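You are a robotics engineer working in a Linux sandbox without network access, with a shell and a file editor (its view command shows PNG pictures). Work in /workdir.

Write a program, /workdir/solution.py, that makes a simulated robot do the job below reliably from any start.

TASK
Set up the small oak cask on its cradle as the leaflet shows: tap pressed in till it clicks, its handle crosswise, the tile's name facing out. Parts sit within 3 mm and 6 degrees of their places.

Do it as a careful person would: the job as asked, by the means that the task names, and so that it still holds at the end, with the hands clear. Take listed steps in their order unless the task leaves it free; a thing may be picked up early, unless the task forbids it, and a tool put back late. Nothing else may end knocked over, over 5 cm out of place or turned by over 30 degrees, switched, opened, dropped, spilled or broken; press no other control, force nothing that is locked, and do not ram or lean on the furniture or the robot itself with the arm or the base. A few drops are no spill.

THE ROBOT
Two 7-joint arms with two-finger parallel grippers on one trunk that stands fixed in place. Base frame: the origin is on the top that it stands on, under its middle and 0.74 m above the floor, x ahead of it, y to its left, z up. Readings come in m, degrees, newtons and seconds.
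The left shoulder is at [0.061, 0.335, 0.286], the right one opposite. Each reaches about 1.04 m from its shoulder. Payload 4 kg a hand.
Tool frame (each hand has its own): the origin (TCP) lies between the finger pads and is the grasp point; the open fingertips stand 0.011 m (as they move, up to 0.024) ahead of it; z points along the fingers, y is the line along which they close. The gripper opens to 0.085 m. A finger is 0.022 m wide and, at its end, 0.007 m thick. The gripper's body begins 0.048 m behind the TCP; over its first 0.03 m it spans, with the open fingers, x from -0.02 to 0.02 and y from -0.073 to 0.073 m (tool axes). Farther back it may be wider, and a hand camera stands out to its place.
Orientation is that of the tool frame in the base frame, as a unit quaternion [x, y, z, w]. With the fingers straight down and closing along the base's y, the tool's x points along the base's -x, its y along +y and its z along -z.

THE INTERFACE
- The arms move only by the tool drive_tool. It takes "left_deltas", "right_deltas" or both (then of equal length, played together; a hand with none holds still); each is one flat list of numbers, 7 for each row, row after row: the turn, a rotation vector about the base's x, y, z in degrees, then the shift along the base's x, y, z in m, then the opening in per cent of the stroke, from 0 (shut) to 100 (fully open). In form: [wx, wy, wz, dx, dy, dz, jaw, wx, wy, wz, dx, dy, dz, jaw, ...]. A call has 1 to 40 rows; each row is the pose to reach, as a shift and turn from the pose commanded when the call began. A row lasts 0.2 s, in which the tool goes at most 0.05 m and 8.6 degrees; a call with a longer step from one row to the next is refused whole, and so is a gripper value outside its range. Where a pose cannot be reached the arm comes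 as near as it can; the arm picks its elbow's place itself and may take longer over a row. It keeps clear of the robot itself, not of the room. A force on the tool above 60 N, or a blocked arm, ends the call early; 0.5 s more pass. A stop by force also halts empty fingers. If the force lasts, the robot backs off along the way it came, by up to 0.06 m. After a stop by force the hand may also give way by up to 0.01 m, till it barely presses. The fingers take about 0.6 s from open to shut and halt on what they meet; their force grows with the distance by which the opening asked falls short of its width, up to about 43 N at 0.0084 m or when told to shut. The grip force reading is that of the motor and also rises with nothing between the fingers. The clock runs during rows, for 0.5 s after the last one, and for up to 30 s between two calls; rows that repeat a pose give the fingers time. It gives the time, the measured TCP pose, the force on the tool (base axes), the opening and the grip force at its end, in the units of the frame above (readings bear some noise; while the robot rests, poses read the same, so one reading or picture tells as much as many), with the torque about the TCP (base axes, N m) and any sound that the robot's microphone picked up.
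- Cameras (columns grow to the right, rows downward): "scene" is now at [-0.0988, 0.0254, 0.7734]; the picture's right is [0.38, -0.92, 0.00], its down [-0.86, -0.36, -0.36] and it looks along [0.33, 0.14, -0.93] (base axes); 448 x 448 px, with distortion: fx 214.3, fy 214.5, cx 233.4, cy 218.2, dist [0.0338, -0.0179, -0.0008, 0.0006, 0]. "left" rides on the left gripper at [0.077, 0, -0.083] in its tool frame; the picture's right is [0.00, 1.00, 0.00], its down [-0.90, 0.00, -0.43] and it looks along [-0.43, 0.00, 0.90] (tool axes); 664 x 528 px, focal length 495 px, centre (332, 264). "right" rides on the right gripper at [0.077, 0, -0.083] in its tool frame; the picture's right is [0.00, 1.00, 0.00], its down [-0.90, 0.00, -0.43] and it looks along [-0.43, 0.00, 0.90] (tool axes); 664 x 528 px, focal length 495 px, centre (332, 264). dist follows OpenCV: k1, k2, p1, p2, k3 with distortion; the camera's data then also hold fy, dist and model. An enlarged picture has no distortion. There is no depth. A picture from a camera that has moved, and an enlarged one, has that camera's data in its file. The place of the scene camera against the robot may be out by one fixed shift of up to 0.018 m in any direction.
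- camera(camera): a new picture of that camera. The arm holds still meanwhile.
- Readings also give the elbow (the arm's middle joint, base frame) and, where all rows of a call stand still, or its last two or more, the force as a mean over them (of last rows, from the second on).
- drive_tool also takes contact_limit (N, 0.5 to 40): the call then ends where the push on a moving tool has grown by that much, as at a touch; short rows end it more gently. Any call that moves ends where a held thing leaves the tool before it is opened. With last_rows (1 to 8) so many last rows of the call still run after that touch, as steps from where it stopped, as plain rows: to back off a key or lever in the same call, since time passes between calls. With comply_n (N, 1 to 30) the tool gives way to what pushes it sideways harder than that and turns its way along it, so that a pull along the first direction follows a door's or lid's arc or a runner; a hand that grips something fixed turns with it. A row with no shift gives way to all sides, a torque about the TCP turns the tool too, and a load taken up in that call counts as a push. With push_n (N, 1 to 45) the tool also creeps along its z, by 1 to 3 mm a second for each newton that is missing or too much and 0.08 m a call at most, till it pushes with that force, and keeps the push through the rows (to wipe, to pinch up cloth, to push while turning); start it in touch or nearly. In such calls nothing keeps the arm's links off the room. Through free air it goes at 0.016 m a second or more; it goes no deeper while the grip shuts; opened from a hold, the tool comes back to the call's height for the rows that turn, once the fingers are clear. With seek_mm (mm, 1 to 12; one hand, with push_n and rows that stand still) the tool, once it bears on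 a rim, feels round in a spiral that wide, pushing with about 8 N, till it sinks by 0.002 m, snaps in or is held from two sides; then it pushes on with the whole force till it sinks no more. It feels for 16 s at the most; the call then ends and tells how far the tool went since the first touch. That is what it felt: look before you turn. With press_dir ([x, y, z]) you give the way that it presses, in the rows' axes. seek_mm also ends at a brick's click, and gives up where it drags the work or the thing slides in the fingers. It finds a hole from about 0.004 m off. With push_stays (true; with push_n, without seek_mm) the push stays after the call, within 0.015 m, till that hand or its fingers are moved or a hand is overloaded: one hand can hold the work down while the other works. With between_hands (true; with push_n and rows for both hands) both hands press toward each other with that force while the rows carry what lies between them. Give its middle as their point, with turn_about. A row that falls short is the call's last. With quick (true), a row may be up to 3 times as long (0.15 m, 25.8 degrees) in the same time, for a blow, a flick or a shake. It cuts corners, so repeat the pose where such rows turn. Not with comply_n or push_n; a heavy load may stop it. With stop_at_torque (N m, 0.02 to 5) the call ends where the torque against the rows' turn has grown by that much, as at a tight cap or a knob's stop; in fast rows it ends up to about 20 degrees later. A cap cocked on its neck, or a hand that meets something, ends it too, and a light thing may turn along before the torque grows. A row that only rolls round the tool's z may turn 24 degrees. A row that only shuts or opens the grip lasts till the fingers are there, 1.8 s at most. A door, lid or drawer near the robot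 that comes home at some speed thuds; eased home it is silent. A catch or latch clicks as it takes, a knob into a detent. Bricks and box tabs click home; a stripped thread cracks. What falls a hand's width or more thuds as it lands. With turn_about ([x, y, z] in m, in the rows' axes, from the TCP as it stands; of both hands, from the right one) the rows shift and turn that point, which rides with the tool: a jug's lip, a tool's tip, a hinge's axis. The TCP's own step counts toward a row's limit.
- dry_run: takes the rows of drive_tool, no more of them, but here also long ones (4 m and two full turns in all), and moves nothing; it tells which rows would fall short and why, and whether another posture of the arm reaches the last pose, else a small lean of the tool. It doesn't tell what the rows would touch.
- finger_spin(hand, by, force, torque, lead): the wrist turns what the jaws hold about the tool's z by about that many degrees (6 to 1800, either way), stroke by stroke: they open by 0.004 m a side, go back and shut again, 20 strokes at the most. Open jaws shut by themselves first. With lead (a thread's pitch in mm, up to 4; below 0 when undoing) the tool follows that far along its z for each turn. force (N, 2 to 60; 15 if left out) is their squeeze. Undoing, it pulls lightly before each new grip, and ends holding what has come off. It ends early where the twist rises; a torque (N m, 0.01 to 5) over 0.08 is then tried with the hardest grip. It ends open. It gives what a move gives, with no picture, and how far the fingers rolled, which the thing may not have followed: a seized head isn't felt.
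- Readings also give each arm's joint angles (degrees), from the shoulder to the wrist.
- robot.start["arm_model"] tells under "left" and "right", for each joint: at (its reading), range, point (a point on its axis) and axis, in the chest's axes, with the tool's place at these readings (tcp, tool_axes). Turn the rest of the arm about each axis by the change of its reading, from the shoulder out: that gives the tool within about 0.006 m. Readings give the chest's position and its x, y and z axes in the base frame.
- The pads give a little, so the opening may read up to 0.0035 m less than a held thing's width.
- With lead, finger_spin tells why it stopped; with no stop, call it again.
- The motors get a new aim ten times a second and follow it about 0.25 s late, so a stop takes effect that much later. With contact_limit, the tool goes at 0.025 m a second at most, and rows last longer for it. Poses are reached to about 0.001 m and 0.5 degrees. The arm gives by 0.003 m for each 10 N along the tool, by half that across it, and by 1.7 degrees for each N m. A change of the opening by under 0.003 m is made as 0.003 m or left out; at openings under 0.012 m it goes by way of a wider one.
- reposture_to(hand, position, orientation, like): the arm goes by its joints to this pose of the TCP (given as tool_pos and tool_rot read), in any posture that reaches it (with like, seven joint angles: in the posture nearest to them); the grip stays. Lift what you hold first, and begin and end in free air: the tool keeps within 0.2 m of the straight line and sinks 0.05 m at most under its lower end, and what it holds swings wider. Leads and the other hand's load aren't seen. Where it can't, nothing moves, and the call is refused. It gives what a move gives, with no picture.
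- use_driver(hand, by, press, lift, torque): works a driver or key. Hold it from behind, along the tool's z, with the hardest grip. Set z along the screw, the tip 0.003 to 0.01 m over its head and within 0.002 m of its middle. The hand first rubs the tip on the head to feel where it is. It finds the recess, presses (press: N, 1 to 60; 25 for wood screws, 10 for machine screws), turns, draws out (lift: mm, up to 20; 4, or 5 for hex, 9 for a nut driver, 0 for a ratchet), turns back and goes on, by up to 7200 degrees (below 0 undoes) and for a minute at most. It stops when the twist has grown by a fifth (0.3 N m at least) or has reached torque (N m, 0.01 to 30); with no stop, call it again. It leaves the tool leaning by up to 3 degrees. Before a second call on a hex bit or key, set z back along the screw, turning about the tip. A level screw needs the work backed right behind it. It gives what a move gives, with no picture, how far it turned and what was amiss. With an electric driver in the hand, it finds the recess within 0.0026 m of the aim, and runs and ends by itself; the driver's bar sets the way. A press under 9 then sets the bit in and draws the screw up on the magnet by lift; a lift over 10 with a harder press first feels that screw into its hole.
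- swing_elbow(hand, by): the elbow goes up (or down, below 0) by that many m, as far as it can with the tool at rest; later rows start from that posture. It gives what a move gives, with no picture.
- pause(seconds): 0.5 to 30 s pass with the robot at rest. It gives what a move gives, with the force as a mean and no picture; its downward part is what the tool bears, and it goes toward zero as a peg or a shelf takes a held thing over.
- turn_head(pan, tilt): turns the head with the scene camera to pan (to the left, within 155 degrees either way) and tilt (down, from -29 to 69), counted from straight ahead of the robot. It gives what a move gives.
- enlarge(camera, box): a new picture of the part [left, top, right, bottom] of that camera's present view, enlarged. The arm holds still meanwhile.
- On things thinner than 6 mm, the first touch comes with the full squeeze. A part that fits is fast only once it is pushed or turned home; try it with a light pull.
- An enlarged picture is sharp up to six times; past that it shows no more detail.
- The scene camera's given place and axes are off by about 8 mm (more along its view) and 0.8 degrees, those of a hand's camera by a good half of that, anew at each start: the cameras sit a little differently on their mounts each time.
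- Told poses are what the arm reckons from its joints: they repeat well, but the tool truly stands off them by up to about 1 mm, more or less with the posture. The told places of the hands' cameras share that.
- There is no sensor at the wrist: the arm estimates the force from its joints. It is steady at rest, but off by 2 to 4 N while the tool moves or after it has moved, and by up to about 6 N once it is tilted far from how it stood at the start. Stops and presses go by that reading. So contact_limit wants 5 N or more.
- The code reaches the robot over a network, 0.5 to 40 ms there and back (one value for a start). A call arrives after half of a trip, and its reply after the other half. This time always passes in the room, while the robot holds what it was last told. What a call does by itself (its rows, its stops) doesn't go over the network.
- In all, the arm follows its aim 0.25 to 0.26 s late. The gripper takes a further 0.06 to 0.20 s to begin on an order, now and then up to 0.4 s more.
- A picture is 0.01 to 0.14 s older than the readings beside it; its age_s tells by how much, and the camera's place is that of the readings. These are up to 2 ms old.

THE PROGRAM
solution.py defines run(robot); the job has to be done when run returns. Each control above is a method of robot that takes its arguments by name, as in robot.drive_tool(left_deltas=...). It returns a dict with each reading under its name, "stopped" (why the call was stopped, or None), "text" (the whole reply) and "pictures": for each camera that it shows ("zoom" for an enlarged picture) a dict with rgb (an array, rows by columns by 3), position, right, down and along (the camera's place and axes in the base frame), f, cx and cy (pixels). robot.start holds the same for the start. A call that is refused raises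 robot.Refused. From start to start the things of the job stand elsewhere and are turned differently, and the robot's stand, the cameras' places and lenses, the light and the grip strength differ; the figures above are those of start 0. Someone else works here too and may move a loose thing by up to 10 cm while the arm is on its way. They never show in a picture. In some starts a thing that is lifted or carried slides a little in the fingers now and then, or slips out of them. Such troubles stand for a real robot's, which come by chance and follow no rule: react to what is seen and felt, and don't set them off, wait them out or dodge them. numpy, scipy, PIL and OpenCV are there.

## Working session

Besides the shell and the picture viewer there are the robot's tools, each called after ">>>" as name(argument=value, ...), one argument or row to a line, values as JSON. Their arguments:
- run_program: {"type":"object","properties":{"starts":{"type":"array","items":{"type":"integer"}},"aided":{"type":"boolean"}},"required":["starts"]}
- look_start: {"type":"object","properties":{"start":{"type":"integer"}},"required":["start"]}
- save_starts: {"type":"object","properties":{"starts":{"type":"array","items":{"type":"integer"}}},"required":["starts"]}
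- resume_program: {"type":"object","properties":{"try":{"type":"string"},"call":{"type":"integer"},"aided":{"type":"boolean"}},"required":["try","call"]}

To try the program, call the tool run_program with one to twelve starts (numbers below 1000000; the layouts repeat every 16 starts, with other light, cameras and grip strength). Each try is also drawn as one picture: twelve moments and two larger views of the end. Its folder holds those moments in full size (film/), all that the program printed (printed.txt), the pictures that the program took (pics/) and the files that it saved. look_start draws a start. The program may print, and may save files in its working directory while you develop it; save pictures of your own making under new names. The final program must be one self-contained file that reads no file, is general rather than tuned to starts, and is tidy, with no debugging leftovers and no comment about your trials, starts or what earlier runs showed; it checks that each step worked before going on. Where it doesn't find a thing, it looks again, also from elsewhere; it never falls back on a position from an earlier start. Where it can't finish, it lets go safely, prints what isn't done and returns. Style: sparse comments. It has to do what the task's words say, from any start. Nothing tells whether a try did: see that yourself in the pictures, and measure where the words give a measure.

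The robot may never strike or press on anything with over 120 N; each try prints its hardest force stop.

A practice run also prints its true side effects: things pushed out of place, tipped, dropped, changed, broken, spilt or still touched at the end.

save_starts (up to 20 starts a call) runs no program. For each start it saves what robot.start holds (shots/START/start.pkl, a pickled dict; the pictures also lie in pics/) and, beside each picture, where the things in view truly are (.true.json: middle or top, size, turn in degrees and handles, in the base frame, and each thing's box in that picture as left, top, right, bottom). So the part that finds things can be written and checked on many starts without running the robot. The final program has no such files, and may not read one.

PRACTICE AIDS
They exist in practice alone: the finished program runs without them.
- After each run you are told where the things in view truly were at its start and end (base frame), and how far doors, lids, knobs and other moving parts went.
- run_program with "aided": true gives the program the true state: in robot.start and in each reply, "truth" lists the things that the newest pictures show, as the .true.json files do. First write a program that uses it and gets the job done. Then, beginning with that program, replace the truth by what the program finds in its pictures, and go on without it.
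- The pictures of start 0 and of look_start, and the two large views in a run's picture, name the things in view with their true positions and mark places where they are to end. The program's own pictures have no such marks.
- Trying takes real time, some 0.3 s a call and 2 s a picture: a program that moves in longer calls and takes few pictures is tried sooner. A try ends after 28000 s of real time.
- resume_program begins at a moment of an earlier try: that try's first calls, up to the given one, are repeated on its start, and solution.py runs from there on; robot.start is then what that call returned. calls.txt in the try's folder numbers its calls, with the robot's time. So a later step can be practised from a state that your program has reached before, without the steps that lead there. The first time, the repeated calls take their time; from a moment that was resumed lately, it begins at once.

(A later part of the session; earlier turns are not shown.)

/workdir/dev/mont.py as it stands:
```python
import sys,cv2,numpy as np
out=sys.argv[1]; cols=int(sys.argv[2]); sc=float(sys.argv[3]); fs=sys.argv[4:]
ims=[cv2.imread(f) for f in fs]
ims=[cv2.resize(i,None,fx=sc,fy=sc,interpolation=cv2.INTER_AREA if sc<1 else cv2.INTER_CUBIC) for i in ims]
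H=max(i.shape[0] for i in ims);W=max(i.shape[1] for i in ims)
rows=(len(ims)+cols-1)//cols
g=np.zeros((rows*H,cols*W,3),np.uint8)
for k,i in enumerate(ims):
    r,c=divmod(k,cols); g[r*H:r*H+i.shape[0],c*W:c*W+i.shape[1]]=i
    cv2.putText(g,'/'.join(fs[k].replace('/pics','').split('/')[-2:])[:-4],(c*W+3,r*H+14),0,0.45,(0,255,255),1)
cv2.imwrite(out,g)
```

```bash
cd /workdir && for s in 0 15; do sed -n '/CASK/,$p' runs/012_start$s/log.txt | grep -v slew | cut -c1-150; done; python3 dev/mont.py dev/m.png 5 0.58 $(ls runs/012_start15/v*.jpg | tail -10) $(ls runs/012_start0/v*.jpg | tail -10)
```

```text
CASK
refused it found no way there; nothing moved
  53 drive l [313.9 383.7 298.9] F [0.3, 0.9, 0.3] w 85.3 J [-28   3  -5 107  -8  82 -31]  left hand out of reach, approached as far as the arm can: r
  54 drive l [314.1 384.2 298.8] F [0.2, 0.9, 0.3] w 85.3 J [-28   3  -5 107  -8  82 -31]  left hand out of reach, approached as far as the arm can: r
55 see l slack [ 0.08  0.36 -0.5  -0.16  0.06  0.02]
      cradle 0.61 moved [-1.01 -0.22 -0.    0.01  0.    0.06] 
      cask 0.59 moved [-1.09  0.18 -0.   -0.    0.    0.  ] 
  56 drive r [207.9 147.5 289. ] F [1.3, 0.1, -0.1] w 70.0 J [ 75  39  10  56  -8 101  -8]  
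  57 repos r [244.8  28.9 292.4] F [-2.6, 0.9, 0.9] w 70.0 J [ 18  44   1 116 -69  98  71]  
  58 drive r [ 99.7  48.9 123.4] F [-0.8, 3.3, 1.5] w 23.9 J [ 24  76  -6 135 -85  81 120]  
59 see r slack [ 0.23 -0.05  0.04  0.01  0.03  0.02]
      cask 0.82 moved [ 0.33 -1.56  0.    0.    0.    0.01] 
  60 drive r [ 86.   67.4 123.3] F [-0.9, -0.7, 1.8] w 23.9 J [ 28  76  -8 136 -91  81 121]  
61 see r slack [-0.13 -0.   -0.05  0.   -0.02 -0.02]
      cask 0.64 moved [-1.18  0.5  -0.   -0.    0.    0.11] 
  62 drive r [ 85.8  68.2 123.1] F [-0.7, -0.1, 1.2] w 9.9 J [ 28  76  -8 136 -91  81 122]  
  63 drive r [ 86.1  67.2 153.3] F [-0.4, 1.6, -5.0] w 9.9 J [ 28  70  -9 139 -91  81 119]  
64 see r slack [0. 0. 0. 0. 0. 0.]
      cask 0.10 moved [-0.04  0.17  0.27  0.07  0.02 -0.01] inhand [42.53 63.87 66.92]
  65 drive r [245.2  28.5 198.4] F [-1.7, 1.6, -2.9] w 9.2 J [ 14  66  -5 111 -66  96  92]  
66 see r slack [0. 0. 0. 0. 0. 0.]
      cask 0.43 moved [-6.18  1.88  1.59  0.26 -0.37 -0.43] inhand [39.31 62.44 72.46]
67 see l slack [ 0.04  0.28 -0.07 -0.11  0.03  0.03]
      cradle 0.76 moved [-0.21  0.55 -0.    0.01  0.    0.16] 
      cask 0.30 moved [ 0.79  1.54  1.06 -0.05  0.35  0.33] inhand [41.02 61.71 73.27]
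  68 drive r [250.2  26.2 169.8] F [-1.3, 1.7, -1.2] w 9.2 J [ 15  69  -4 108 -66  97  93]  
69 see l slack [-0.06  0.22 -0.06 -0.1  -0.01  0.03]
      cradle 0.77 moved [-0.23  0.21 -0.    0.   -0.   -0.03] 
      cask 0.37 moved [ 1.56  0.73 -0.22  0.42 -5.74  1.22] inhand [42.65 62.08 72.79]
  70 drive r [251.   25.5 165.1] F [-2.3, 1.3, 0.2] w 9.2 J [ 14  73  -4 108 -67  98  92]  
  71 drive r [249.8  26.2 161.8] F [-4.0, 0.1, 4.0] w 9.2 J [ 14  73  -4 108 -67  98  92]  
72 see l slack [-0.09  0.3  -0.07 -0.12 -0.01  0.04]
      cradle 0.79 moved [-0.25 -0.18 -0.    0.01 -0.   -0.02] 
      cask 0.94 moved [ 2.18  1.17 -0.37 -1.43  3.95  0.7 ] inhand [45.06 62.47 72.28]
  73 drive r [249.7  26.4 161.7] F [-1.1, 1.8, 1.6] w 24.4 J [ 14  73  -5 108 -67  98  92]  
  74 drive r [252.4  -4.  159.4] F [-0.7, 2.8, 0.7] w 24.4 J [ 11  73  -3 109 -63  99  94]  
75 see l slack [-0.01  0.25 -0.2  -0.12  0.04  0.02]
      cradle 0.80 moved [ 0.42 -0.15 -0.    0.01 -0.   -0.04] 
      cask 0.94 moved [-0.21  0.11 -1.45  1.07 -1.93 -1.31] seat [-0.05  2.51 -0.3   0.1   2.11 -0.32]
CASK
  53 repos l [343.6 385.  298.3] F [-1.3, 0.4, -1.5] w 85.1 J [-27   9  -2 102 -12  84 -38]  
54 see l slack [ 0.04  0.23 -0.15 -0.06 -0.   -0.01]
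      cradle 0.75 moved [-0.35  1.63 -0.   -0.   -0.   -0.16] 
      cask 0.22 moved [0. 0. 0. 0. 0. 0.] 
  55 drive r [243.6 212.8 289.8] F [0.1, -0.4, -0.7] w 69.7 J [70 38 -2 56  1 86 18]  
  56 repos r [292.3 132.4 292.8] F [0.8, 0.5, -0.2] w 69.7 J [ 22  57 -14  81 -64  98  46]  
  57 drive r [ 96.9  63.8 123.2] F [0.7, 1.1, 0.4] w 24.1 J [ 14  80 -22 135 -88  64 120]  
58 see r slack [ 0.18  0.02 -0.01 -0.    0.02  0.01]
      cask 0.83 moved [-0.25  0.61  0.    0.    0.   -0.5 ] 
  59 drive r [ 82.4  86.1 123. ] F [1.0, 0.3, -0.8] w 24.1 J [ 18  81 -24 135 -94  64 123]  
60 see r slack [ 0.19  0.   -0.02  0.    0.01 -0.05]
      cask 0.80 moved [-0.58  0.19  0.   -0.01  0.    0.12] 
  61 drive r [ 83.1  87.  123.1] F [1.4, 1.3, -0.8] w 10.4 J [ 17  81 -24 135 -95  64 124]  
  62 drive r [ 82.6  86.3 152.9] F [0.6, -0.3, -5.9] w 10.1 J [ 17  76 -26 138 -96  64 121]  
63 see r slack [0. 0. 0. 0. 0. 0.]
      cask 0.06 moved [-0.01  0.11  0.37 -0.06 -0.04 -0.04] inhand [56.75 64.18 49.91]
  64 drive r [291.6 133.1 198.4] F [1.4, 0.9, -5.7] w 10.1 J [ 17  74 -25  78 -57  93  63]  
65 see r slack [0. 0. 0. 0. 0. 0.]
      cask 0.08 moved [-0.44  0.1   0.23 -0.03  0.06  0.02] inhand [56.75 64.18 49.91]
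66 see l slack [ 0.13  0.33 -0.04 -0.06  0.01 -0.02]
      cradle 0.92 moved [-0.17 -0.14 -0.   -0.01 -0.   -0.01] 
      cask 0.93 moved [-0.28  2.73  2.09  0.43 -0.43 -0.07] inhand [59.14 62.73 51.93]
  67 drive r [292.5 130.8 170.2] F [1.2, -0.2, -5.7] w 10.1 J [ 18  77 -24  75 -55  94  63]  
68 see l slack [ 0.04  0.25 -0.21 -0.06 -0.01 -0.02]
      cradle 0.92 moved [-0.17  0.06 -0.   -0.   -0.   -0.01] 
      cask 0.95 moved [-0.18  0.41  0.06 -0.02  0.13 -0.05] inhand [59.38 62.76 52.32]
  69 drive r [293.2 130.8 166.3] F [1.6, -0.4, -5.3] w 10.1 J [ 18  78 -24  75 -55  93  64]  
  70 drive r [292.1 130.1 161.2] F [1.7, -0.7, -4.1] w 10.1 J [ 18  78 -24  75 -55  93  64]  
71 see l slack [-0.01  0.25 -0.27 -0.07 -0.02 -0.01]
      cradle 0.93 moved [-0.06 -0.29 -0.   -0.   -0.   -0.  ] 
      cask 0.96 moved [ 0.07 -0.1  -0.01 -0.05 -0.08 -0.04] inhand [59.34 62.74 52.21]
  72 drive r [292.2 129.7 161.4] F [1.9, -2.6, -0.3] w 24.4 J [ 18  78 -24  75 -55  93  64]  
  73 drive r [291.9 100.5 161.5] F [1.7, -0.3, -0.7] w 24.4 J [ 15  77 -23  78 -53  94  66]  
74 see l slack [ 0.04  0.36 -0.31 -0.08 -0.01 -0.03]
      cradle 0.90 moved [-0.06  0.47 -0.   -0.01 -0.01 -0.02] 
      cask 0.95 moved [ 0.    1.51  0.35 -0.02  0.72 -0.02] seat [-0.2   0.84 -0.76  0.2   0.45  0.01]
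```

View /workdir/dev/m.png

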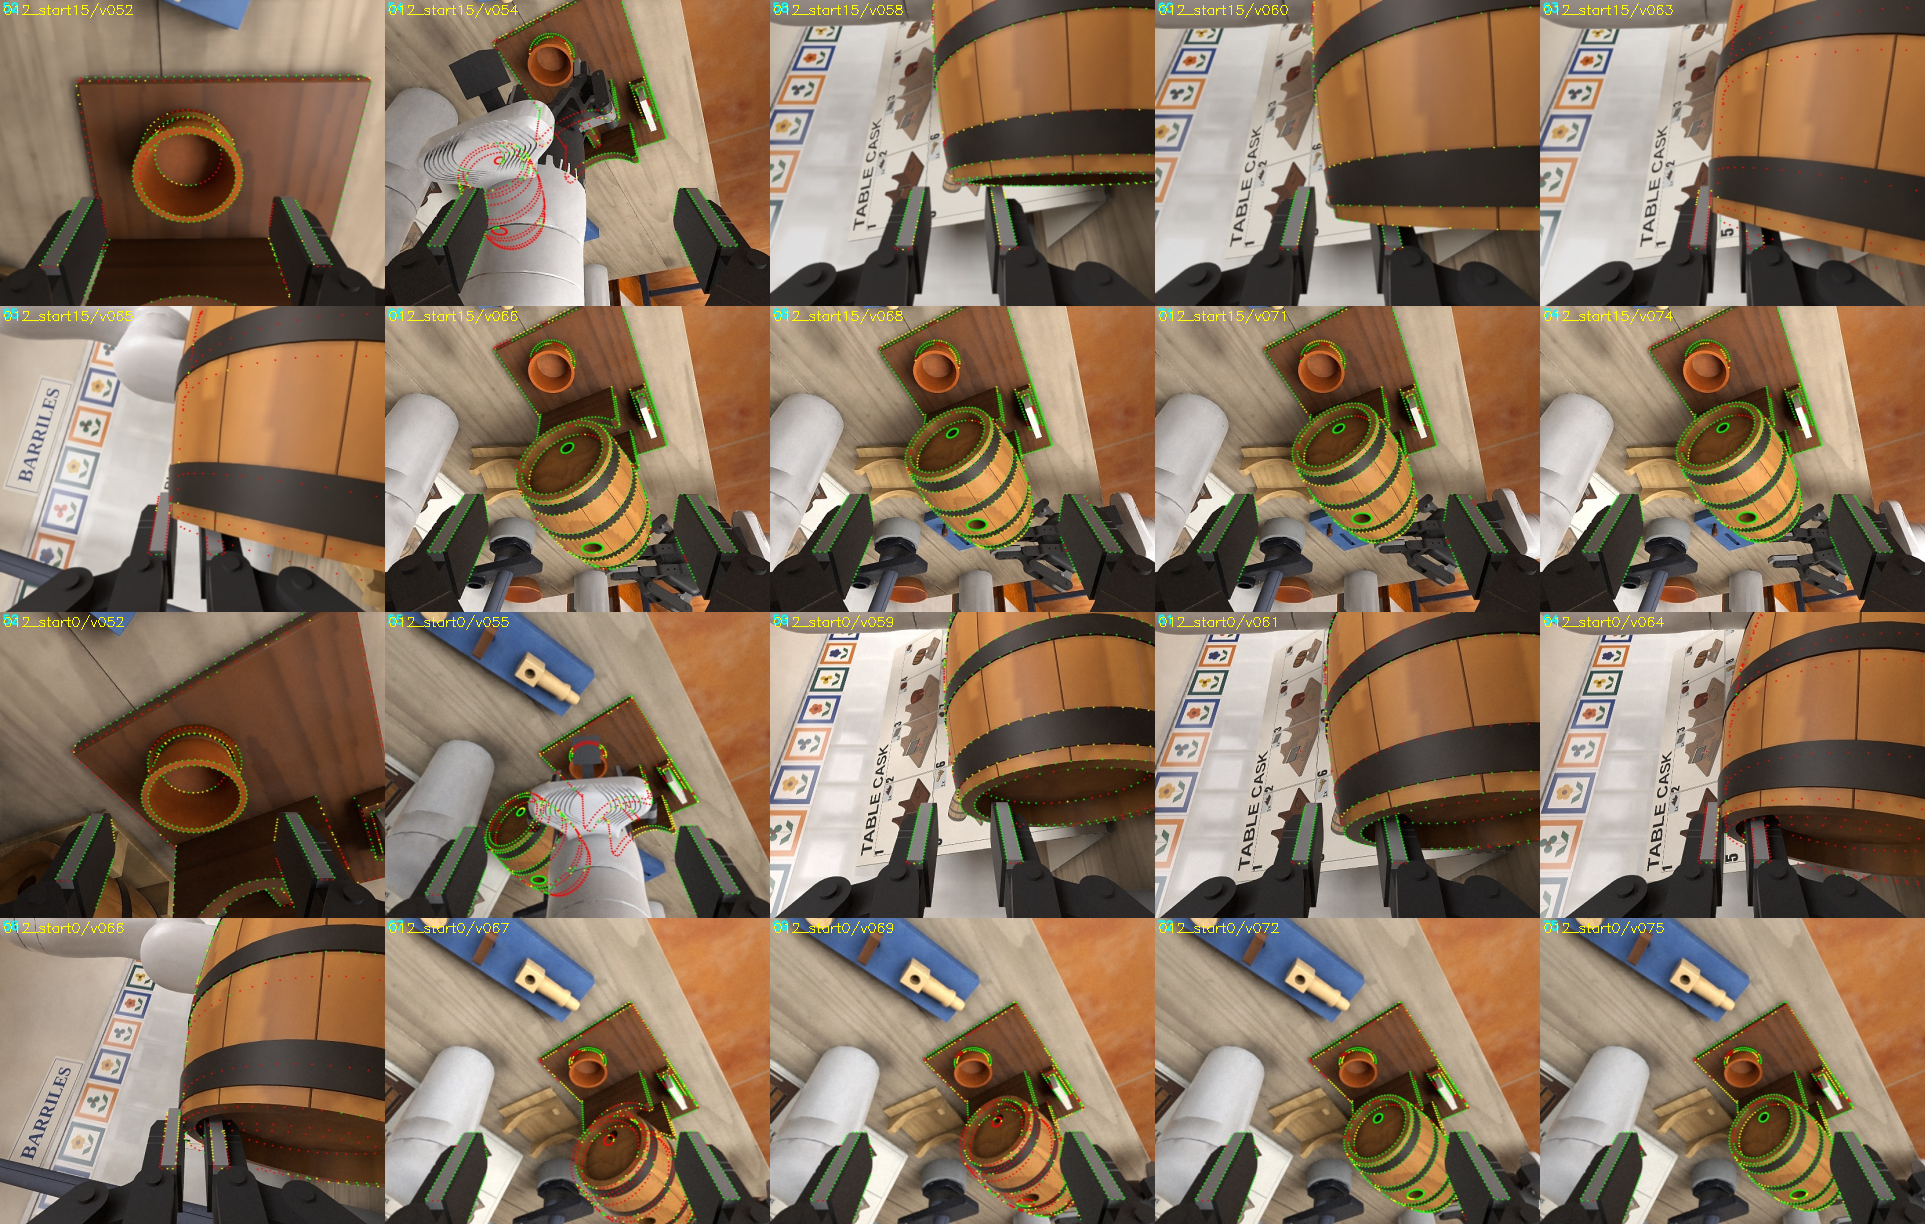

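```bash
cd /workdir && wc -l src/* dev/*.py && cat src/00_geom.py src/10_shape.py src/20_parts.py
```

```text
   93 src/00_geom.py
  107 src/10_shape.py
  120 src/20_parts.py
  192 src/30_fit.py
   44 src/35_find.py
   75 src/40_arm.py
  112 src/45_hand.py
  144 src/50_bench.py
  166 src/60_job.py
   65 src/65_cask.py
   13 dev/bp.py
    3 dev/build.py
    5 dev/crop.py
   74 dev/dimfit.py
   21 dev/e1.py
   25 dev/e2.py
   18 dev/e3.py
   19 dev/e4.py
   15 dev/e5.py
   10 dev/e6.py
    9 dev/e7.py
    5 dev/e8.py
   46 dev/hook.py
   29 dev/kin.py
   37 dev/lib.py
   88 dev/models.py
   11 dev/mont.py
   15 dev/overview.py
   18 dev/t1.py
    9 dev/t10.py
   13 dev/t11.py
   12 dev/t12.py
   20 dev/t13.py
   19 dev/t14.py
   26 dev/t15.py
   13 dev/t2.py
   23 dev/t3.py
   24 dev/t4.py
   10 dev/t5.py
   19 dev/t6.py
   10 dev/t7.py
   29 dev/t8.py
   29 dev/t9.py
   52 dev/xlib.py
 1887 total
"""Sets up the table cask: tile, cup, cask, tap, handle, bung and vent peg, in the leaflet's order."""
from functools import cached_property

import cv2
import numpy as np
from scipy.spatial import cKDTree
from scipy.spatial.transform import Rotation

MM = 0.001
EX, EY, EZ = np.eye(3)


class Trouble(Exception):
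    """A step that could not be finished."""


# ---------------------------------------------------------------- poses

def unit(v):
    v = np.asarray(v, float)
    return v / np.linalg.norm(v, axis=-1, keepdims=True)


def pose(R=None, p=(0, 0, 0)):
    T = np.eye(4)
    T[:3, :3] = np.eye(3) if R is None else R
    T[:3, 3] = p
    return T


def shift(*p):
    return pose(None, np.ravel(p))


def turn(axis, degrees):
    return pose(Rotation.from_rotvec(unit(axis) * degrees, degrees=True).as_matrix())


def twist(v):
    return pose(Rotation.from_rotvec(v[3:]).as_matrix(), v[:3])


def untwist(T):
    return np.r_[T[:3, 3], Rotation.from_matrix(T[:3, :3]).as_rotvec()]


def inv(T):
    return pose(T[:3, :3].T, -T[:3, :3].T @ T[:3, 3])


def carry(T, P):
    return np.asarray(P, float) @ T[:3, :3].T + T[:3, 3]


def frame(z, x, p=(0, 0, 0)):
    z = unit(z)
    x = unit(x - z * np.dot(x, z))
    return pose(np.column_stack([x, np.cross(z, x), z]), p)


def flat(x, y, yaw=0.0, z=0.0):
    return shift(x, y, z) @ turn(EZ, yaw)


def yaw_of(T):
    return np.degrees(np.arctan2(T[1, 0], T[0, 0]))


def angle(a, b):
    return np.degrees(np.arccos(np.clip(unit(a) @ unit(b), -1, 1)))


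def apart(A, B):
    """Distance (m) and angle (degrees) between two poses."""
    v = untwist(inv(A) @ B)
    return np.linalg.norm(v[:3]), np.degrees(np.linalg.norm(v[3:]))


def between(A, B, t):
    w = Rotation.from_matrix(B[:3, :3] @ A[:3, :3].T).as_rotvec()
    return pose(Rotation.from_rotvec(w * t).as_matrix() @ A[:3, :3], A[:3, 3] + t * (B[:3, 3] - A[:3, 3]))


def interpolate(way, step, swing):
    """Poses along way, at most step (m) and swing (degrees) apart, and closer at either end."""
    marks = np.r_[0, np.cumsum([max(d / step, a / swing, 1e-6) for d, a in map(apart, way, way[1:])])]
    speed = np.ones(int(np.ceil(marks[-1])) + 2 * (marks[-1] > 1))
    speed[[0, -1]] = 0.5
    rows = []
    for s in np.interp(np.cumsum(speed) / speed.sum() * marks[-1], marks, range(len(way))):
        i = min(int(s), len(way) - 2)
        rows.append(between(way[i], way[i + 1], s - i))
    return rows


# ---------------------------------------------------------------- shapes (sizes in mm)

class Shape:
    """A part's edges and volume, in its own frame."""

    def __init__(self, spacing):
        self.spacing = spacing
        self.curves, self.cones, self.solids, self.hollows = [], [], [], []

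    def count(self, length):
        return max(2, int(length / self.spacing))

    def path(self, *corners, closed=False):
        corners = np.array(corners + corners[:1] * closed, float)
        for a, b in zip(corners, corners[1:]):
            n = self.count(np.linalg.norm(b - a))
            P = a + np.linspace(0, 1, 2 * n + 1)[1::2, None] * (b - a)
            self.curves.append((P * MM, np.tile(unit(b - a), (n, 1))))

    def arc(self, at, radius, height, first=0, last=360):
        n = self.count(radius * np.radians(last - first))
        a = np.radians(np.linspace(first, last, 2 * n + 1)[1::2])
        P = np.c_[radius * np.cos(a), radius * np.sin(a), np.full(n, height)]
        self.curves.append((carry(at, P * MM), np.c_[-np.sin(a), np.cos(a), 0 * a] @ at[:3, :3].T))

    def prism(self, outline, low, high, at=np.eye(4), hollow=False, edges='lhs'):
        """A convex outline (anticlockwise) drawn out along z; edges at its low and high end and its sides."""
        xy = np.array(outline, float)
        normal = unit(np.roll(xy, -1, 0) - xy) @ [[0, -1], [1, 0]]
        reach = (normal * xy).sum(1)

        def depth(P):
            Q = carry(inv(at), P) / MM
            return np.minimum((reach - Q[:, :2] @ normal.T).min(1), np.minimum(Q[:, 2] - low, high - Q[:, 2]))

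        (self.hollows if hollow else self.solids).append(depth)
        ends = [carry(at, np.c_[xy, np.full(len(xy), z)] * MM) / MM for z in (low, high)]
        for key, end in zip('lh', ends):
            if key in edges:
                self.path(*end, closed=True)
        if 's' in edges:
            for a, b in zip(*ends):
                self.path(a, b)

    def box(self, x, y, z, **how):
        self.prism([(x[0], y[0]), (x[1], y[0]), (x[1], y[1]), (x[0], y[1])], *z, **how)

    def lathe(self, profile, rings=(), at=np.eye(4), hollow=False):
        """A profile of (radius, height) turned about z; rings are the corners that show as circles."""
        r, z = np.array(profile, float).T

        def depth(P):
            Q = carry(inv(at), P) / MM
            side = np.interp(Q[:, 2], z, r) - np.hypot(Q[:, 0], Q[:, 1])
            return np.minimum(side, np.minimum(Q[:, 2] - z[0], z[-1] - Q[:, 2]))

        (self.hollows if hollow else self.solids).append(depth)
        for i in rings:
            self.arc(at, r[i], z[i])
        for i in range(len(r) - 1):
            if not hollow and z[i + 1] - z[i] > 1.5:
                n = self.count(z[i + 1] - z[i])
                self.cones.append((at, r[i] * MM, z[i] * MM, r[i + 1] * MM, z[i + 1] * MM, n))

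    def depth(self, P):
        """How many mm each point lies inside the part; below 0 outside."""
        d = np.max([f(P) for f in self.solids], axis=0)
        for f in self.hollows:
            d = np.minimum(d, -f(P))
        return d

    def edges(self, eye):
        """Points and directions of the creases, and of the outline as it is seen from eye."""
        curves = list(self.curves)
        for at, r0, z0, r1, z1, n in self.cones:
            e = carry(inv(at), eye)
            cosine = (r0 + (r1 - r0) / (z1 - z0) * (e[2] - z0)) / max(np.hypot(e[0], e[1]), 1e-6)
            if abs(cosine) < 0.97:
                for a in np.arctan2(e[1], e[0]) + np.arccos(cosine) * np.array([1, -1]):
                    A, B = carry(at, [[r * np.cos(a), r * np.sin(a), z] for r, z in ((r0, z0), (r1, z1))])
                    curves.append((A + np.linspace(0, 1, 2 * n + 1)[1::2, None] * (B - A), np.tile(unit(B - A), (n, 1))))
        return np.vstack([c[0] for c in curves]), np.vstack([c[1] for c in curves])

    def finish(self):
        P = np.vstack([self.edges(eye)[0] for eye in (EX + 0.1 * EY, EY + 0.1 * EZ, EZ + 0.1 * EX)])
        self.low, self.high = P.min(0) - 0.004, P.max(0) + 0.004
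        return self

    def hides(self, eye, P):
        """Which points the part hides from eye."""
        ray = unit(eye - P)
        with np.errstate(divide='ignore', invalid='ignore'):
            bounds = (np.array([self.low, self.high])[:, None] - P) / ray
        near = np.maximum(np.nanmax(bounds.min(0), axis=1), 0.0008)
        far = np.minimum(np.nanmin(bounds.max(0), axis=1), np.linalg.norm(eye - P, axis=1))
        hidden = far > near
        if hidden.any():
            t = near[hidden, None] + (far - near)[hidden, None] * np.linspace(0, 1, 32) ** 2
            Q = P[hidden, None] + t[..., None] * ray[hidden, None]
            hidden[hidden] = (self.depth(Q.reshape(-1, 3)).reshape(t.shape) > 0.15).any(1)
        return hidden


ALONG_X = frame(EX, EY)
ALONG_Y = frame(EY, EZ)


# ---------------------------------------------------------------- the parts, as the leaflet draws them

def cradle_shape():
    """Origin: the bench under the seated cask's middle; x to the slot, y to the ring."""
    s = Shape(5)
    s.box((-60.5, 101.5), (-94, 159.8), (0, 10.8))
    s.box((78.1, 97.9), (-35.8, 35.8), (10.8, 24), edges='hs')
    s.box((-5.3, 5.3), (-36, 36), (10.8, 40.5), edges='h')
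    saddle = shift(0, 0, 0.1185) @ ALONG_Y
    s.lathe([(60, -60), (60, 60)], at=saddle, hollow=True)
    for near, far in ((36, 50), (-50, -36)):
        s.box((-56, 56), (near, far), (10.8, 83), edges='s')
        for side in (1, -1):
            s.path((48 * side, near, 83), (56 * side, near, 83), (56 * side, far, 83), (48 * side, far, 83))
        for y in (near, far):
            s.arc(saddle, 60, y, 128, 232)
    s.spacing = 3
    s.box((83.2, 92.8), (-29, 29), (10.8, 24.01), hollow=True, edges='h')
    for radius in (24.4, 28.2):
        s.arc(shift(0, 0.1163, 0), radius, 15.5)
    return s.finish()


def belly(y):
    return 62 - 10.1 * (y / 80) ** 2


def cask_shape():
    """Origin: its middle; y to the tap hole, z to the bung hole."""
    s = Shape(5)
    s.lathe([(belly(y), y) for y in np.linspace(-80, 80, 11)], (0, 10), ALONG_Y)
    for y in (22, 32, 62, 75, -22, -32, -62, -75):
        s.arc(ALONG_Y, belly(y) + 0.3, y)
    s.lathe([(44.8, 65.7), (44.8, 80.01)], (0, 1), ALONG_Y, True)
    s.lathe([(44.8, -80.01), (44.8, -65.7)], (0, 1), ALONG_Y, True)
    s.spacing = 1.5
    s.arc(np.eye(4), 11, 61.6)
    s.arc(shift(0, 0, -0.0265) @ ALONG_Y, 7.4, 65.7)
    return s.finish()


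def holder_shape(length):
    s = Shape(5)
    s.box((-length / 2, length / 2), (-35, 35), (0, 24))
    return s.finish()


def tile_shape():
    """Origin: the middle of its foot; the name faces -y."""
    s = Shape(2)
    s.box((-28.1, 28.1), (-4.1, 4.1), (0, 40))
    return s.finish()


def cup_shape():
    s = Shape(3)
    s.lathe([(22.4, 0), (28, 30)], (0, 1))
    s.lathe([(19.5, 5.5), (24.4, 30.01)], (0, 1), hollow=True)
    return s.finish()


def tap_shape():
    """Origin: the middle of its block; x to the tip, z to the handle's hole."""
    s = Shape(2)
    s.box((-12, 12.5), (-11.8, 11.8), (-12, 11.4))
    s.lathe([(10.2, 12.5), (9.1, 42.3), (10.9, 46.7), (10.9, 50.8), (7.3, 50.81), (7.3, 64.7), (5.6, 68.9)], (3, 6), ALONG_X)
    s.lathe([(5, -28), (5, -12)], (0,))
    s.spacing = 1.2
    s.arc(np.eye(4), 5.5, 11.4)
    return s.finish()


def handle_shape():
    """Origin: its foot; the bar runs along y."""
    s = Shape(2)
    half = [(8, 22), (19, 30), (19, 40), (15, 44)]
    s.prism(half + [(-y, z) for y, z in half[::-1]], -5, 5, ALONG_X)
    s.lathe([(3.5, 0), (5.2, 4), (5.2, 22)], (0,))
    return s.finish()


def bung_shape():
    s = Shape(2)
    s.lathe([(8, 0), (10.7, 5), (10.7, 16), (13.6, 23.3), (13.6, 34)], (0, 3, 4))
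    s.spacing = 1.2
    s.arc(np.eye(4), 4.4, 34)
    return s.finish()


def peg_shape():
    s = Shape(1.2)
    s.lathe([(2, 0), (3.8, 3), (3.8, 19.6), (6.35, 24), (6.35, 36), (4, 39)], (0, 5))
    return s.finish()


def fingertip(width):
    """How far the fingertips stand ahead of the TCP at this opening (both in m)."""
    def rise(w):
        return np.sqrt(0.057 ** 2 - (w / 2 - 0.005) ** 2)

    return 0.0111 + 0.0116 * (rise(width) - rise(0.085)) / (rise(0) - rise(0.085))


def fingers(width):
    s = Shape(1.5)
    tip = fingertip(width) / MM
    for side in (1, -1):
        pad, seam, back = side * (width / MM / 2 + np.array([0.05, 1.55, 6.65]))
        s.path((11, seam, tip - 4.7), (11, seam, tip - 37.5), (11, back, tip - 37.5), (11, back, tip - 4.7))
        s.path((9.55, pad, tip - 1.4), (9.55, back, tip - 1.4))
        if width > 0.03:
            s.path((6.3, pad, tip), (-6.3, pad, tip))
            s.path((-11, pad, tip - 4.7), (-11, pad, tip - 30))
        s.box((-11, 11), sorted((pad, back)), (tip - 37.5, tip - 3), edges='')
        s.box((-8, 8), sorted((pad, back)), (tip - 37.5, tip), edges='')
        s.box((-7, 7), sorted((pad + 3 * side, pad + 16 * side)), (tip - 70, tip - 13), edges='')
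    s.low, s.high = np.array([-0.012, -0.065, -0.06]), np.array([0.012, 0.065, 0.026])
    return s
```

```bash
cd /workdir && cat src/30_fit.py src/35_find.py
```

```text
# ---------------------------------------------------------------- fitting shapes to pictures

CAMERA = frame([-np.sin(np.radians(25.5)), 0, np.cos(np.radians(25.5))], EY, [0.077, 0, -0.083])


class Body:
    """Something with a pose to be found: T is the estimate, drawn toward prior by sigma (mm, degrees).

    The pose counts from the base, or from the tool of the hand that holds it.
    """

    def __init__(self, shape, T, sigma=(1,) * 6, hand=None):
        self.shape, self.hand = shape, hand
        self.expect(T, sigma)

    def expect(self, T, sigma):
        self.T, self.prior, self.sigma = T, T, np.r_[np.array(sigma[:3]) * MM, np.radians(sigma[3:])]

    @property
    def place(self):
        return self.hand.tool @ self.T if self.hand else self.T


class View:
    """One picture with its camera; mount is the camera's error on its mount, slack the arm's at this pose."""

    def __init__(self, picture, hand):
        self.rgb = np.ascontiguousarray(picture['rgb'][..., :3])
        self.soft = cv2.GaussianBlur(self.rgb.astype(np.float32), (0, 0), 0.7)
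        self.f, self.centre = picture['f'], np.array([picture['cx'], picture['cy']]) - 0.5
        axes = np.column_stack([picture[k] for k in ('right', 'down', 'along')])
        self.told = pose(Rotation.from_matrix(axes).as_matrix(), picture['position'])
        self.hand, self.mount = hand, hand.mount
        self.slack = Body(None, np.eye(4), (0.6, 0.6, 0.6, 0.12, 0.12, 0.12))
        self.fingers = Body(fingers(hand.width), np.eye(4), hand=hand)

    @property
    def tool(self):
        return self.told @ self.slack.T @ inv(CAMERA)

    @property
    def camera(self):
        return self.told @ self.slack.T @ self.mount.T

    def seen(self, body):
        """The body's pose in the camera's frame."""
        if body.hand is self.hand:
            return inv(self.camera) @ self.tool @ body.T
        return inv(self.camera) @ body.place

    def pixels(self, Q):
        return self.f * Q[..., :2] / np.maximum(Q[..., 2:], 1e-3) + self.centre

    def project(self, P):
        return self.pixels(carry(inv(self.camera), P))

    def inside(self, uv, border=3):
        return ((uv > border) & (uv < np.array(self.rgb.shape[1::-1]) - 1 - border)).all(-1)

    def outline(self, body, others=(), whole=False):
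        """The body's visible edge points: in its frame, in the picture, and their normals there."""
        M = self.seen(body)
        P, D = body.shape.edges(inv(M)[:3, 3])
        Q = carry(M, P)
        keep = (whole | self.inside(self.pixels(Q))) & (Q[:, 2] > 0.03)
        for other in {body} if whole and not body.hand else {body, self.fingers, *others}:
            back = inv(self.seen(other))
            keep[keep] = ~other.shape.hides(back[:3, 3], carry(back, Q[keep]))
        P, Q, D = P[keep], Q[keep], D[keep] @ M[:3, :3].T
        uv = self.pixels(Q)
        along = self.pixels(Q + 1e-4 * D) - uv
        keep = np.linalg.norm(along, axis=1) > 0.2e-4 * self.f / Q[:, 2]
        return P[keep], uv[keep], unit(along[keep]) @ [[0, 1], [-1, 0]]

    def profiles(self, uv, normal, steps):
        """Colours across each edge point."""
        grid = uv[:, None] + steps[:, None] * normal[:, None]
        side = 1.3 * normal[:, None, ::-1] * [1, -1]
        maps = [(grid + k * side).astype(np.float32) for k in (-1, 0, 1)]
        return sum(cv2.remap(self.soft, m, None, cv2.INTER_LINEAR, borderMode=cv2.BORDER_REPLICATE) for m in maps) / 3

    @cached_property
    def warmth(self):
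        """How much redder than the bench each pixel is."""
        ratio = np.log((self.soft[..., 0] + 4) / (self.soft[..., 2] + 4))
        pale = ratio[(ratio > -0.15) & (ratio < 0.55) & (self.soft[..., 1] > 0.5 * np.median(self.soft[..., 1]))]
        return cv2.blur(ratio - (np.median(pale) if pale.size else 0.25), (3, 3))

    @cached_property
    def ridges(self):
        """For eight directions, how clear an edge passes near each pixel."""
        gx, gy = (cv2.Sobel(np.sqrt(self.soft), cv2.CV_32F, *d, scale=1 / 8) for d in ((1, 0), (0, 1)))
        a, b = (gx * gx - gy * gy).sum(2), 2 * (gx * gy).sum(2)
        size = np.hypot(a, b) + 1e-9
        clear = size / (size + 0.2 ** 2)
        turns = np.arange(8) * np.pi / 4
        maps = [(clear * np.maximum((a * np.cos(t) + b * np.sin(t)) / size, 0) ** 2).astype(np.float32) for t in turns]
        return np.array([cv2.GaussianBlur(cv2.dilate(m, np.ones((5, 5))), (0, 0), 1.5) for m in maps])

    def sample(self, image, uv, *layer):
        u, v = np.moveaxis(np.clip(np.rint(uv).astype(int), 0, np.array(self.rgb.shape[1::-1]) - 1), -1, 0)
        return image[(*layer, v, u)]

    def rate(self, body, shifts, points=80):
        """How well the body's edges would agree for each of these shifts (camera axes)."""
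        M = self.seen(body)
        P, _, normal = self.outline(body, whole=True)
        if len(P) < 12:
            return np.zeros(len(shifts))
        some = np.linspace(0, len(P) - 1, min(points, len(P))).astype(int)
        layer = np.rint(np.arctan2(normal[some, 1], normal[some, 0]) * 8 / np.pi).astype(int) % 8
        uv = self.pixels(carry(M, P[some]) + shifts[:, None])
        return np.where(self.inside(uv), self.sample(self.ridges, uv, layer), 0.25).mean(1)

    def edges_near(self, uv, normal, reach):
        """For each point, the offset of the likeliest edge within reach (pixels) and how clear it is, 0 to 1."""
        steps = np.arange(-2 * int(reach) - 3, 2 * int(reach) + 4) / 2
        colour = self.profiles(uv, normal, steps)
        slope = np.linalg.norm(colour[:, 2:] - colour[:, :-2], axis=2)
        before, here, after = slope[:, :-2], slope[:, 1:-1], slope[:, 2:]
        score = np.sqrt(here) * ((here >= before) & (here > after)) * np.exp(-(steps[2:-2] / reach) ** 2)
        at = np.arange(len(uv)), score.argmax(1)
        bend = np.minimum(before[at] - 2 * here[at] + after[at], -1e-6)
        offset = steps[2:-2][at[1]] + np.clip(0.25 * (before[at] - after[at]) / bend, -0.25, 0.25)
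        return offset, np.clip((here[at] - 4) / 12, 0, 1) * (score[at] > 0)


def crowded(uv, normal):
    """Points with another edge of the model close beside them."""
    pairs = cKDTree(uv).query_pairs(5.0, output_type='ndarray')
    i, j = pairs.T
    across = np.abs(((uv[j] - uv[i]) * normal[i]).sum(1))
    close = (across > 1.0) & (across < 3.5) & (np.abs((normal[i] * normal[j]).sum(1)) > 0.9)
    return np.isin(np.arange(len(uv)), pairs[close])


def match(view, body, others, reach):
    P, uv, normal = view.outline(body, others)
    if len(P) < 6:
        return None
    offset, clear = view.edges_near(uv, normal, reach)
    weight = clear * np.where(crowded(uv, normal), 0.15, 1)
    return P, uv + offset[:, None] * normal, normal, weight * min(1, 120 / max(weight.sum(), 1))


def linearise(view, body, P, target, normal):
    """Errors of matched points in pixels, and their slopes for a motion of the body and of the camera."""
    M = view.seen(body)
    Q = carry(M, P)
    error = ((target - view.pixels(Q)) * normal).sum(1)
    g = view.f / Q[:, 2:] * np.c_[normal, -(normal * Q[:, :2]).sum(1) / Q[:, 2]]
    own = g @ M[:3, :3]
    return error, np.c_[own, np.cross(P, own)], -np.c_[g, np.cross(Q, g)]


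def fit(pairs, free, others=(), reaches=(8, 5, 3, 2)):
    """Moves the free bodies (parts, mounts, slacks) till the edges agree for each pair of view and body."""
    column = {body: slice(6 * i, 6 * i + 6) for i, body in enumerate(free)}
    size = 6 * len(column)
    for reach in reaches:
        found = [(view, body, match(view, body, others, reach)) for view, body in pairs]
        for scale in (0.6 * reach, 0.35 * reach, 0.25 * reach):
            H, b = np.zeros((size, size)), np.zeros(size)
            for body, c in column.items():
                H[c, c] += np.diag(body.sigma ** -2)
                b[c] += untwist(inv(body.T) @ body.prior) / body.sigma ** 2
            for view, body, matched in found:
                if matched is None:
                    continue
                error, by_body, by_camera = linearise(view, body, *matched[:3])
                weight = matched[3] / (1 + (error / scale) ** 2) ** 2
                J = np.zeros((len(error), size))
                by_arm = by_camera * (body.hand is not view.hand)
                for what, slope in ((body, by_body), (view.mount, by_camera), (view.slack, by_arm)):
                    if what in column:
                        J[:, column[what]] = slope
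                H += J.T @ (J * weight[:, None])
                b += J.T @ (weight * error)
            step = np.linalg.solve(H, b)
            for body, c in column.items():
                body.T = body.T @ twist(step[c])


def agreement(view, body, others=()):
    """The share of the body's visible edge points that lie on an edge of the picture."""
    _, uv, normal = view.outline(body, others)
    if len(uv) < 12:
        return 0.0
    offset, clear = view.edges_near(uv, normal, 3)
    return float(np.mean((np.abs(offset) < 1.3) & (clear > 0.1)))


# ---------------------------------------------------------------- finding things

def grid(*axes):
    return np.stack(np.meshgrid(*axes, indexing='ij'), -1).reshape(-1, len(axes))


def seat_camera(view):
    """Finds the camera's place on its mount from the fingers in the picture."""
    steps = np.arange(-14, 14.1, 0.8) * MM
    shifts = grid(steps, steps, steps)
    view.mount.T = shift(-shifts[view.rate(view.fingers, shifts, 60).argmax()])
    fit([(view, view.fingers)], [view.mount], reaches=(4, 3, 2))


def search(view, part, rests, centre, radius, others=()):
    """Looks for a part in one of its rest poses within radius of centre; gives its agreement and pose."""
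    steps = np.arange(-radius, radius, 0.005 * view.camera[2, 3] + 0.0005)
    spots = grid(centre[0] + steps, centre[1] + steps, [0])
    middle = (part.shape.low + part.shape.high) / 2
    uv = view.project(spots + carry(rests[0], middle) * EZ)
    tinted = cv2.blur(((view.warmth > part.warmth[0]) & (view.warmth < part.warmth[1])).astype(np.float32), (15, 15))
    spots = spots[view.inside(uv) & (view.sample(tinted, uv) > 0.2)]
    trial, guesses = Body(part.shape, np.eye(4)), []
    cells = np.floor((spots[:, :2] - centre[:2]) / 0.2 + 0.5)
    for cell in np.unique(cells, axis=0):
        near = spots[(cells == cell).all(1)]
        mean = near.mean(0)
        for rest in rests:
            trial.T = shift(mean - carry(rest, middle) * [1, 1, 0]) @ rest
            rating = view.rate(trial, (near - mean) @ view.camera[:3, :3], 60)
            guesses.append((rating.max(), shift(near[rating.argmax()] - mean) @ trial.T))
    results = []
    for _, T in sorted(guesses, key=lambda guess: -guess[0])[:8]:
        trial.expect(T, (5, 5, 2, 1, 1, 5))
        fit([(view, trial)], [trial], others, (8, 5, 3))
        shown = len(view.outline(trial, others)[0]) / max(len(view.outline(trial, whole=True)[0]), 1)
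        results.append((agreement(view, trial, others) * min(1, shown / 0.8), trial.T))
    return max(results, key=lambda result: result[0], default=(0.0, None))


def turned(rest, step, span=360, middle=0):
    return [turn(EZ, middle + yaw) @ rest for yaw in np.arange(-span / 2, span / 2, step)]
```

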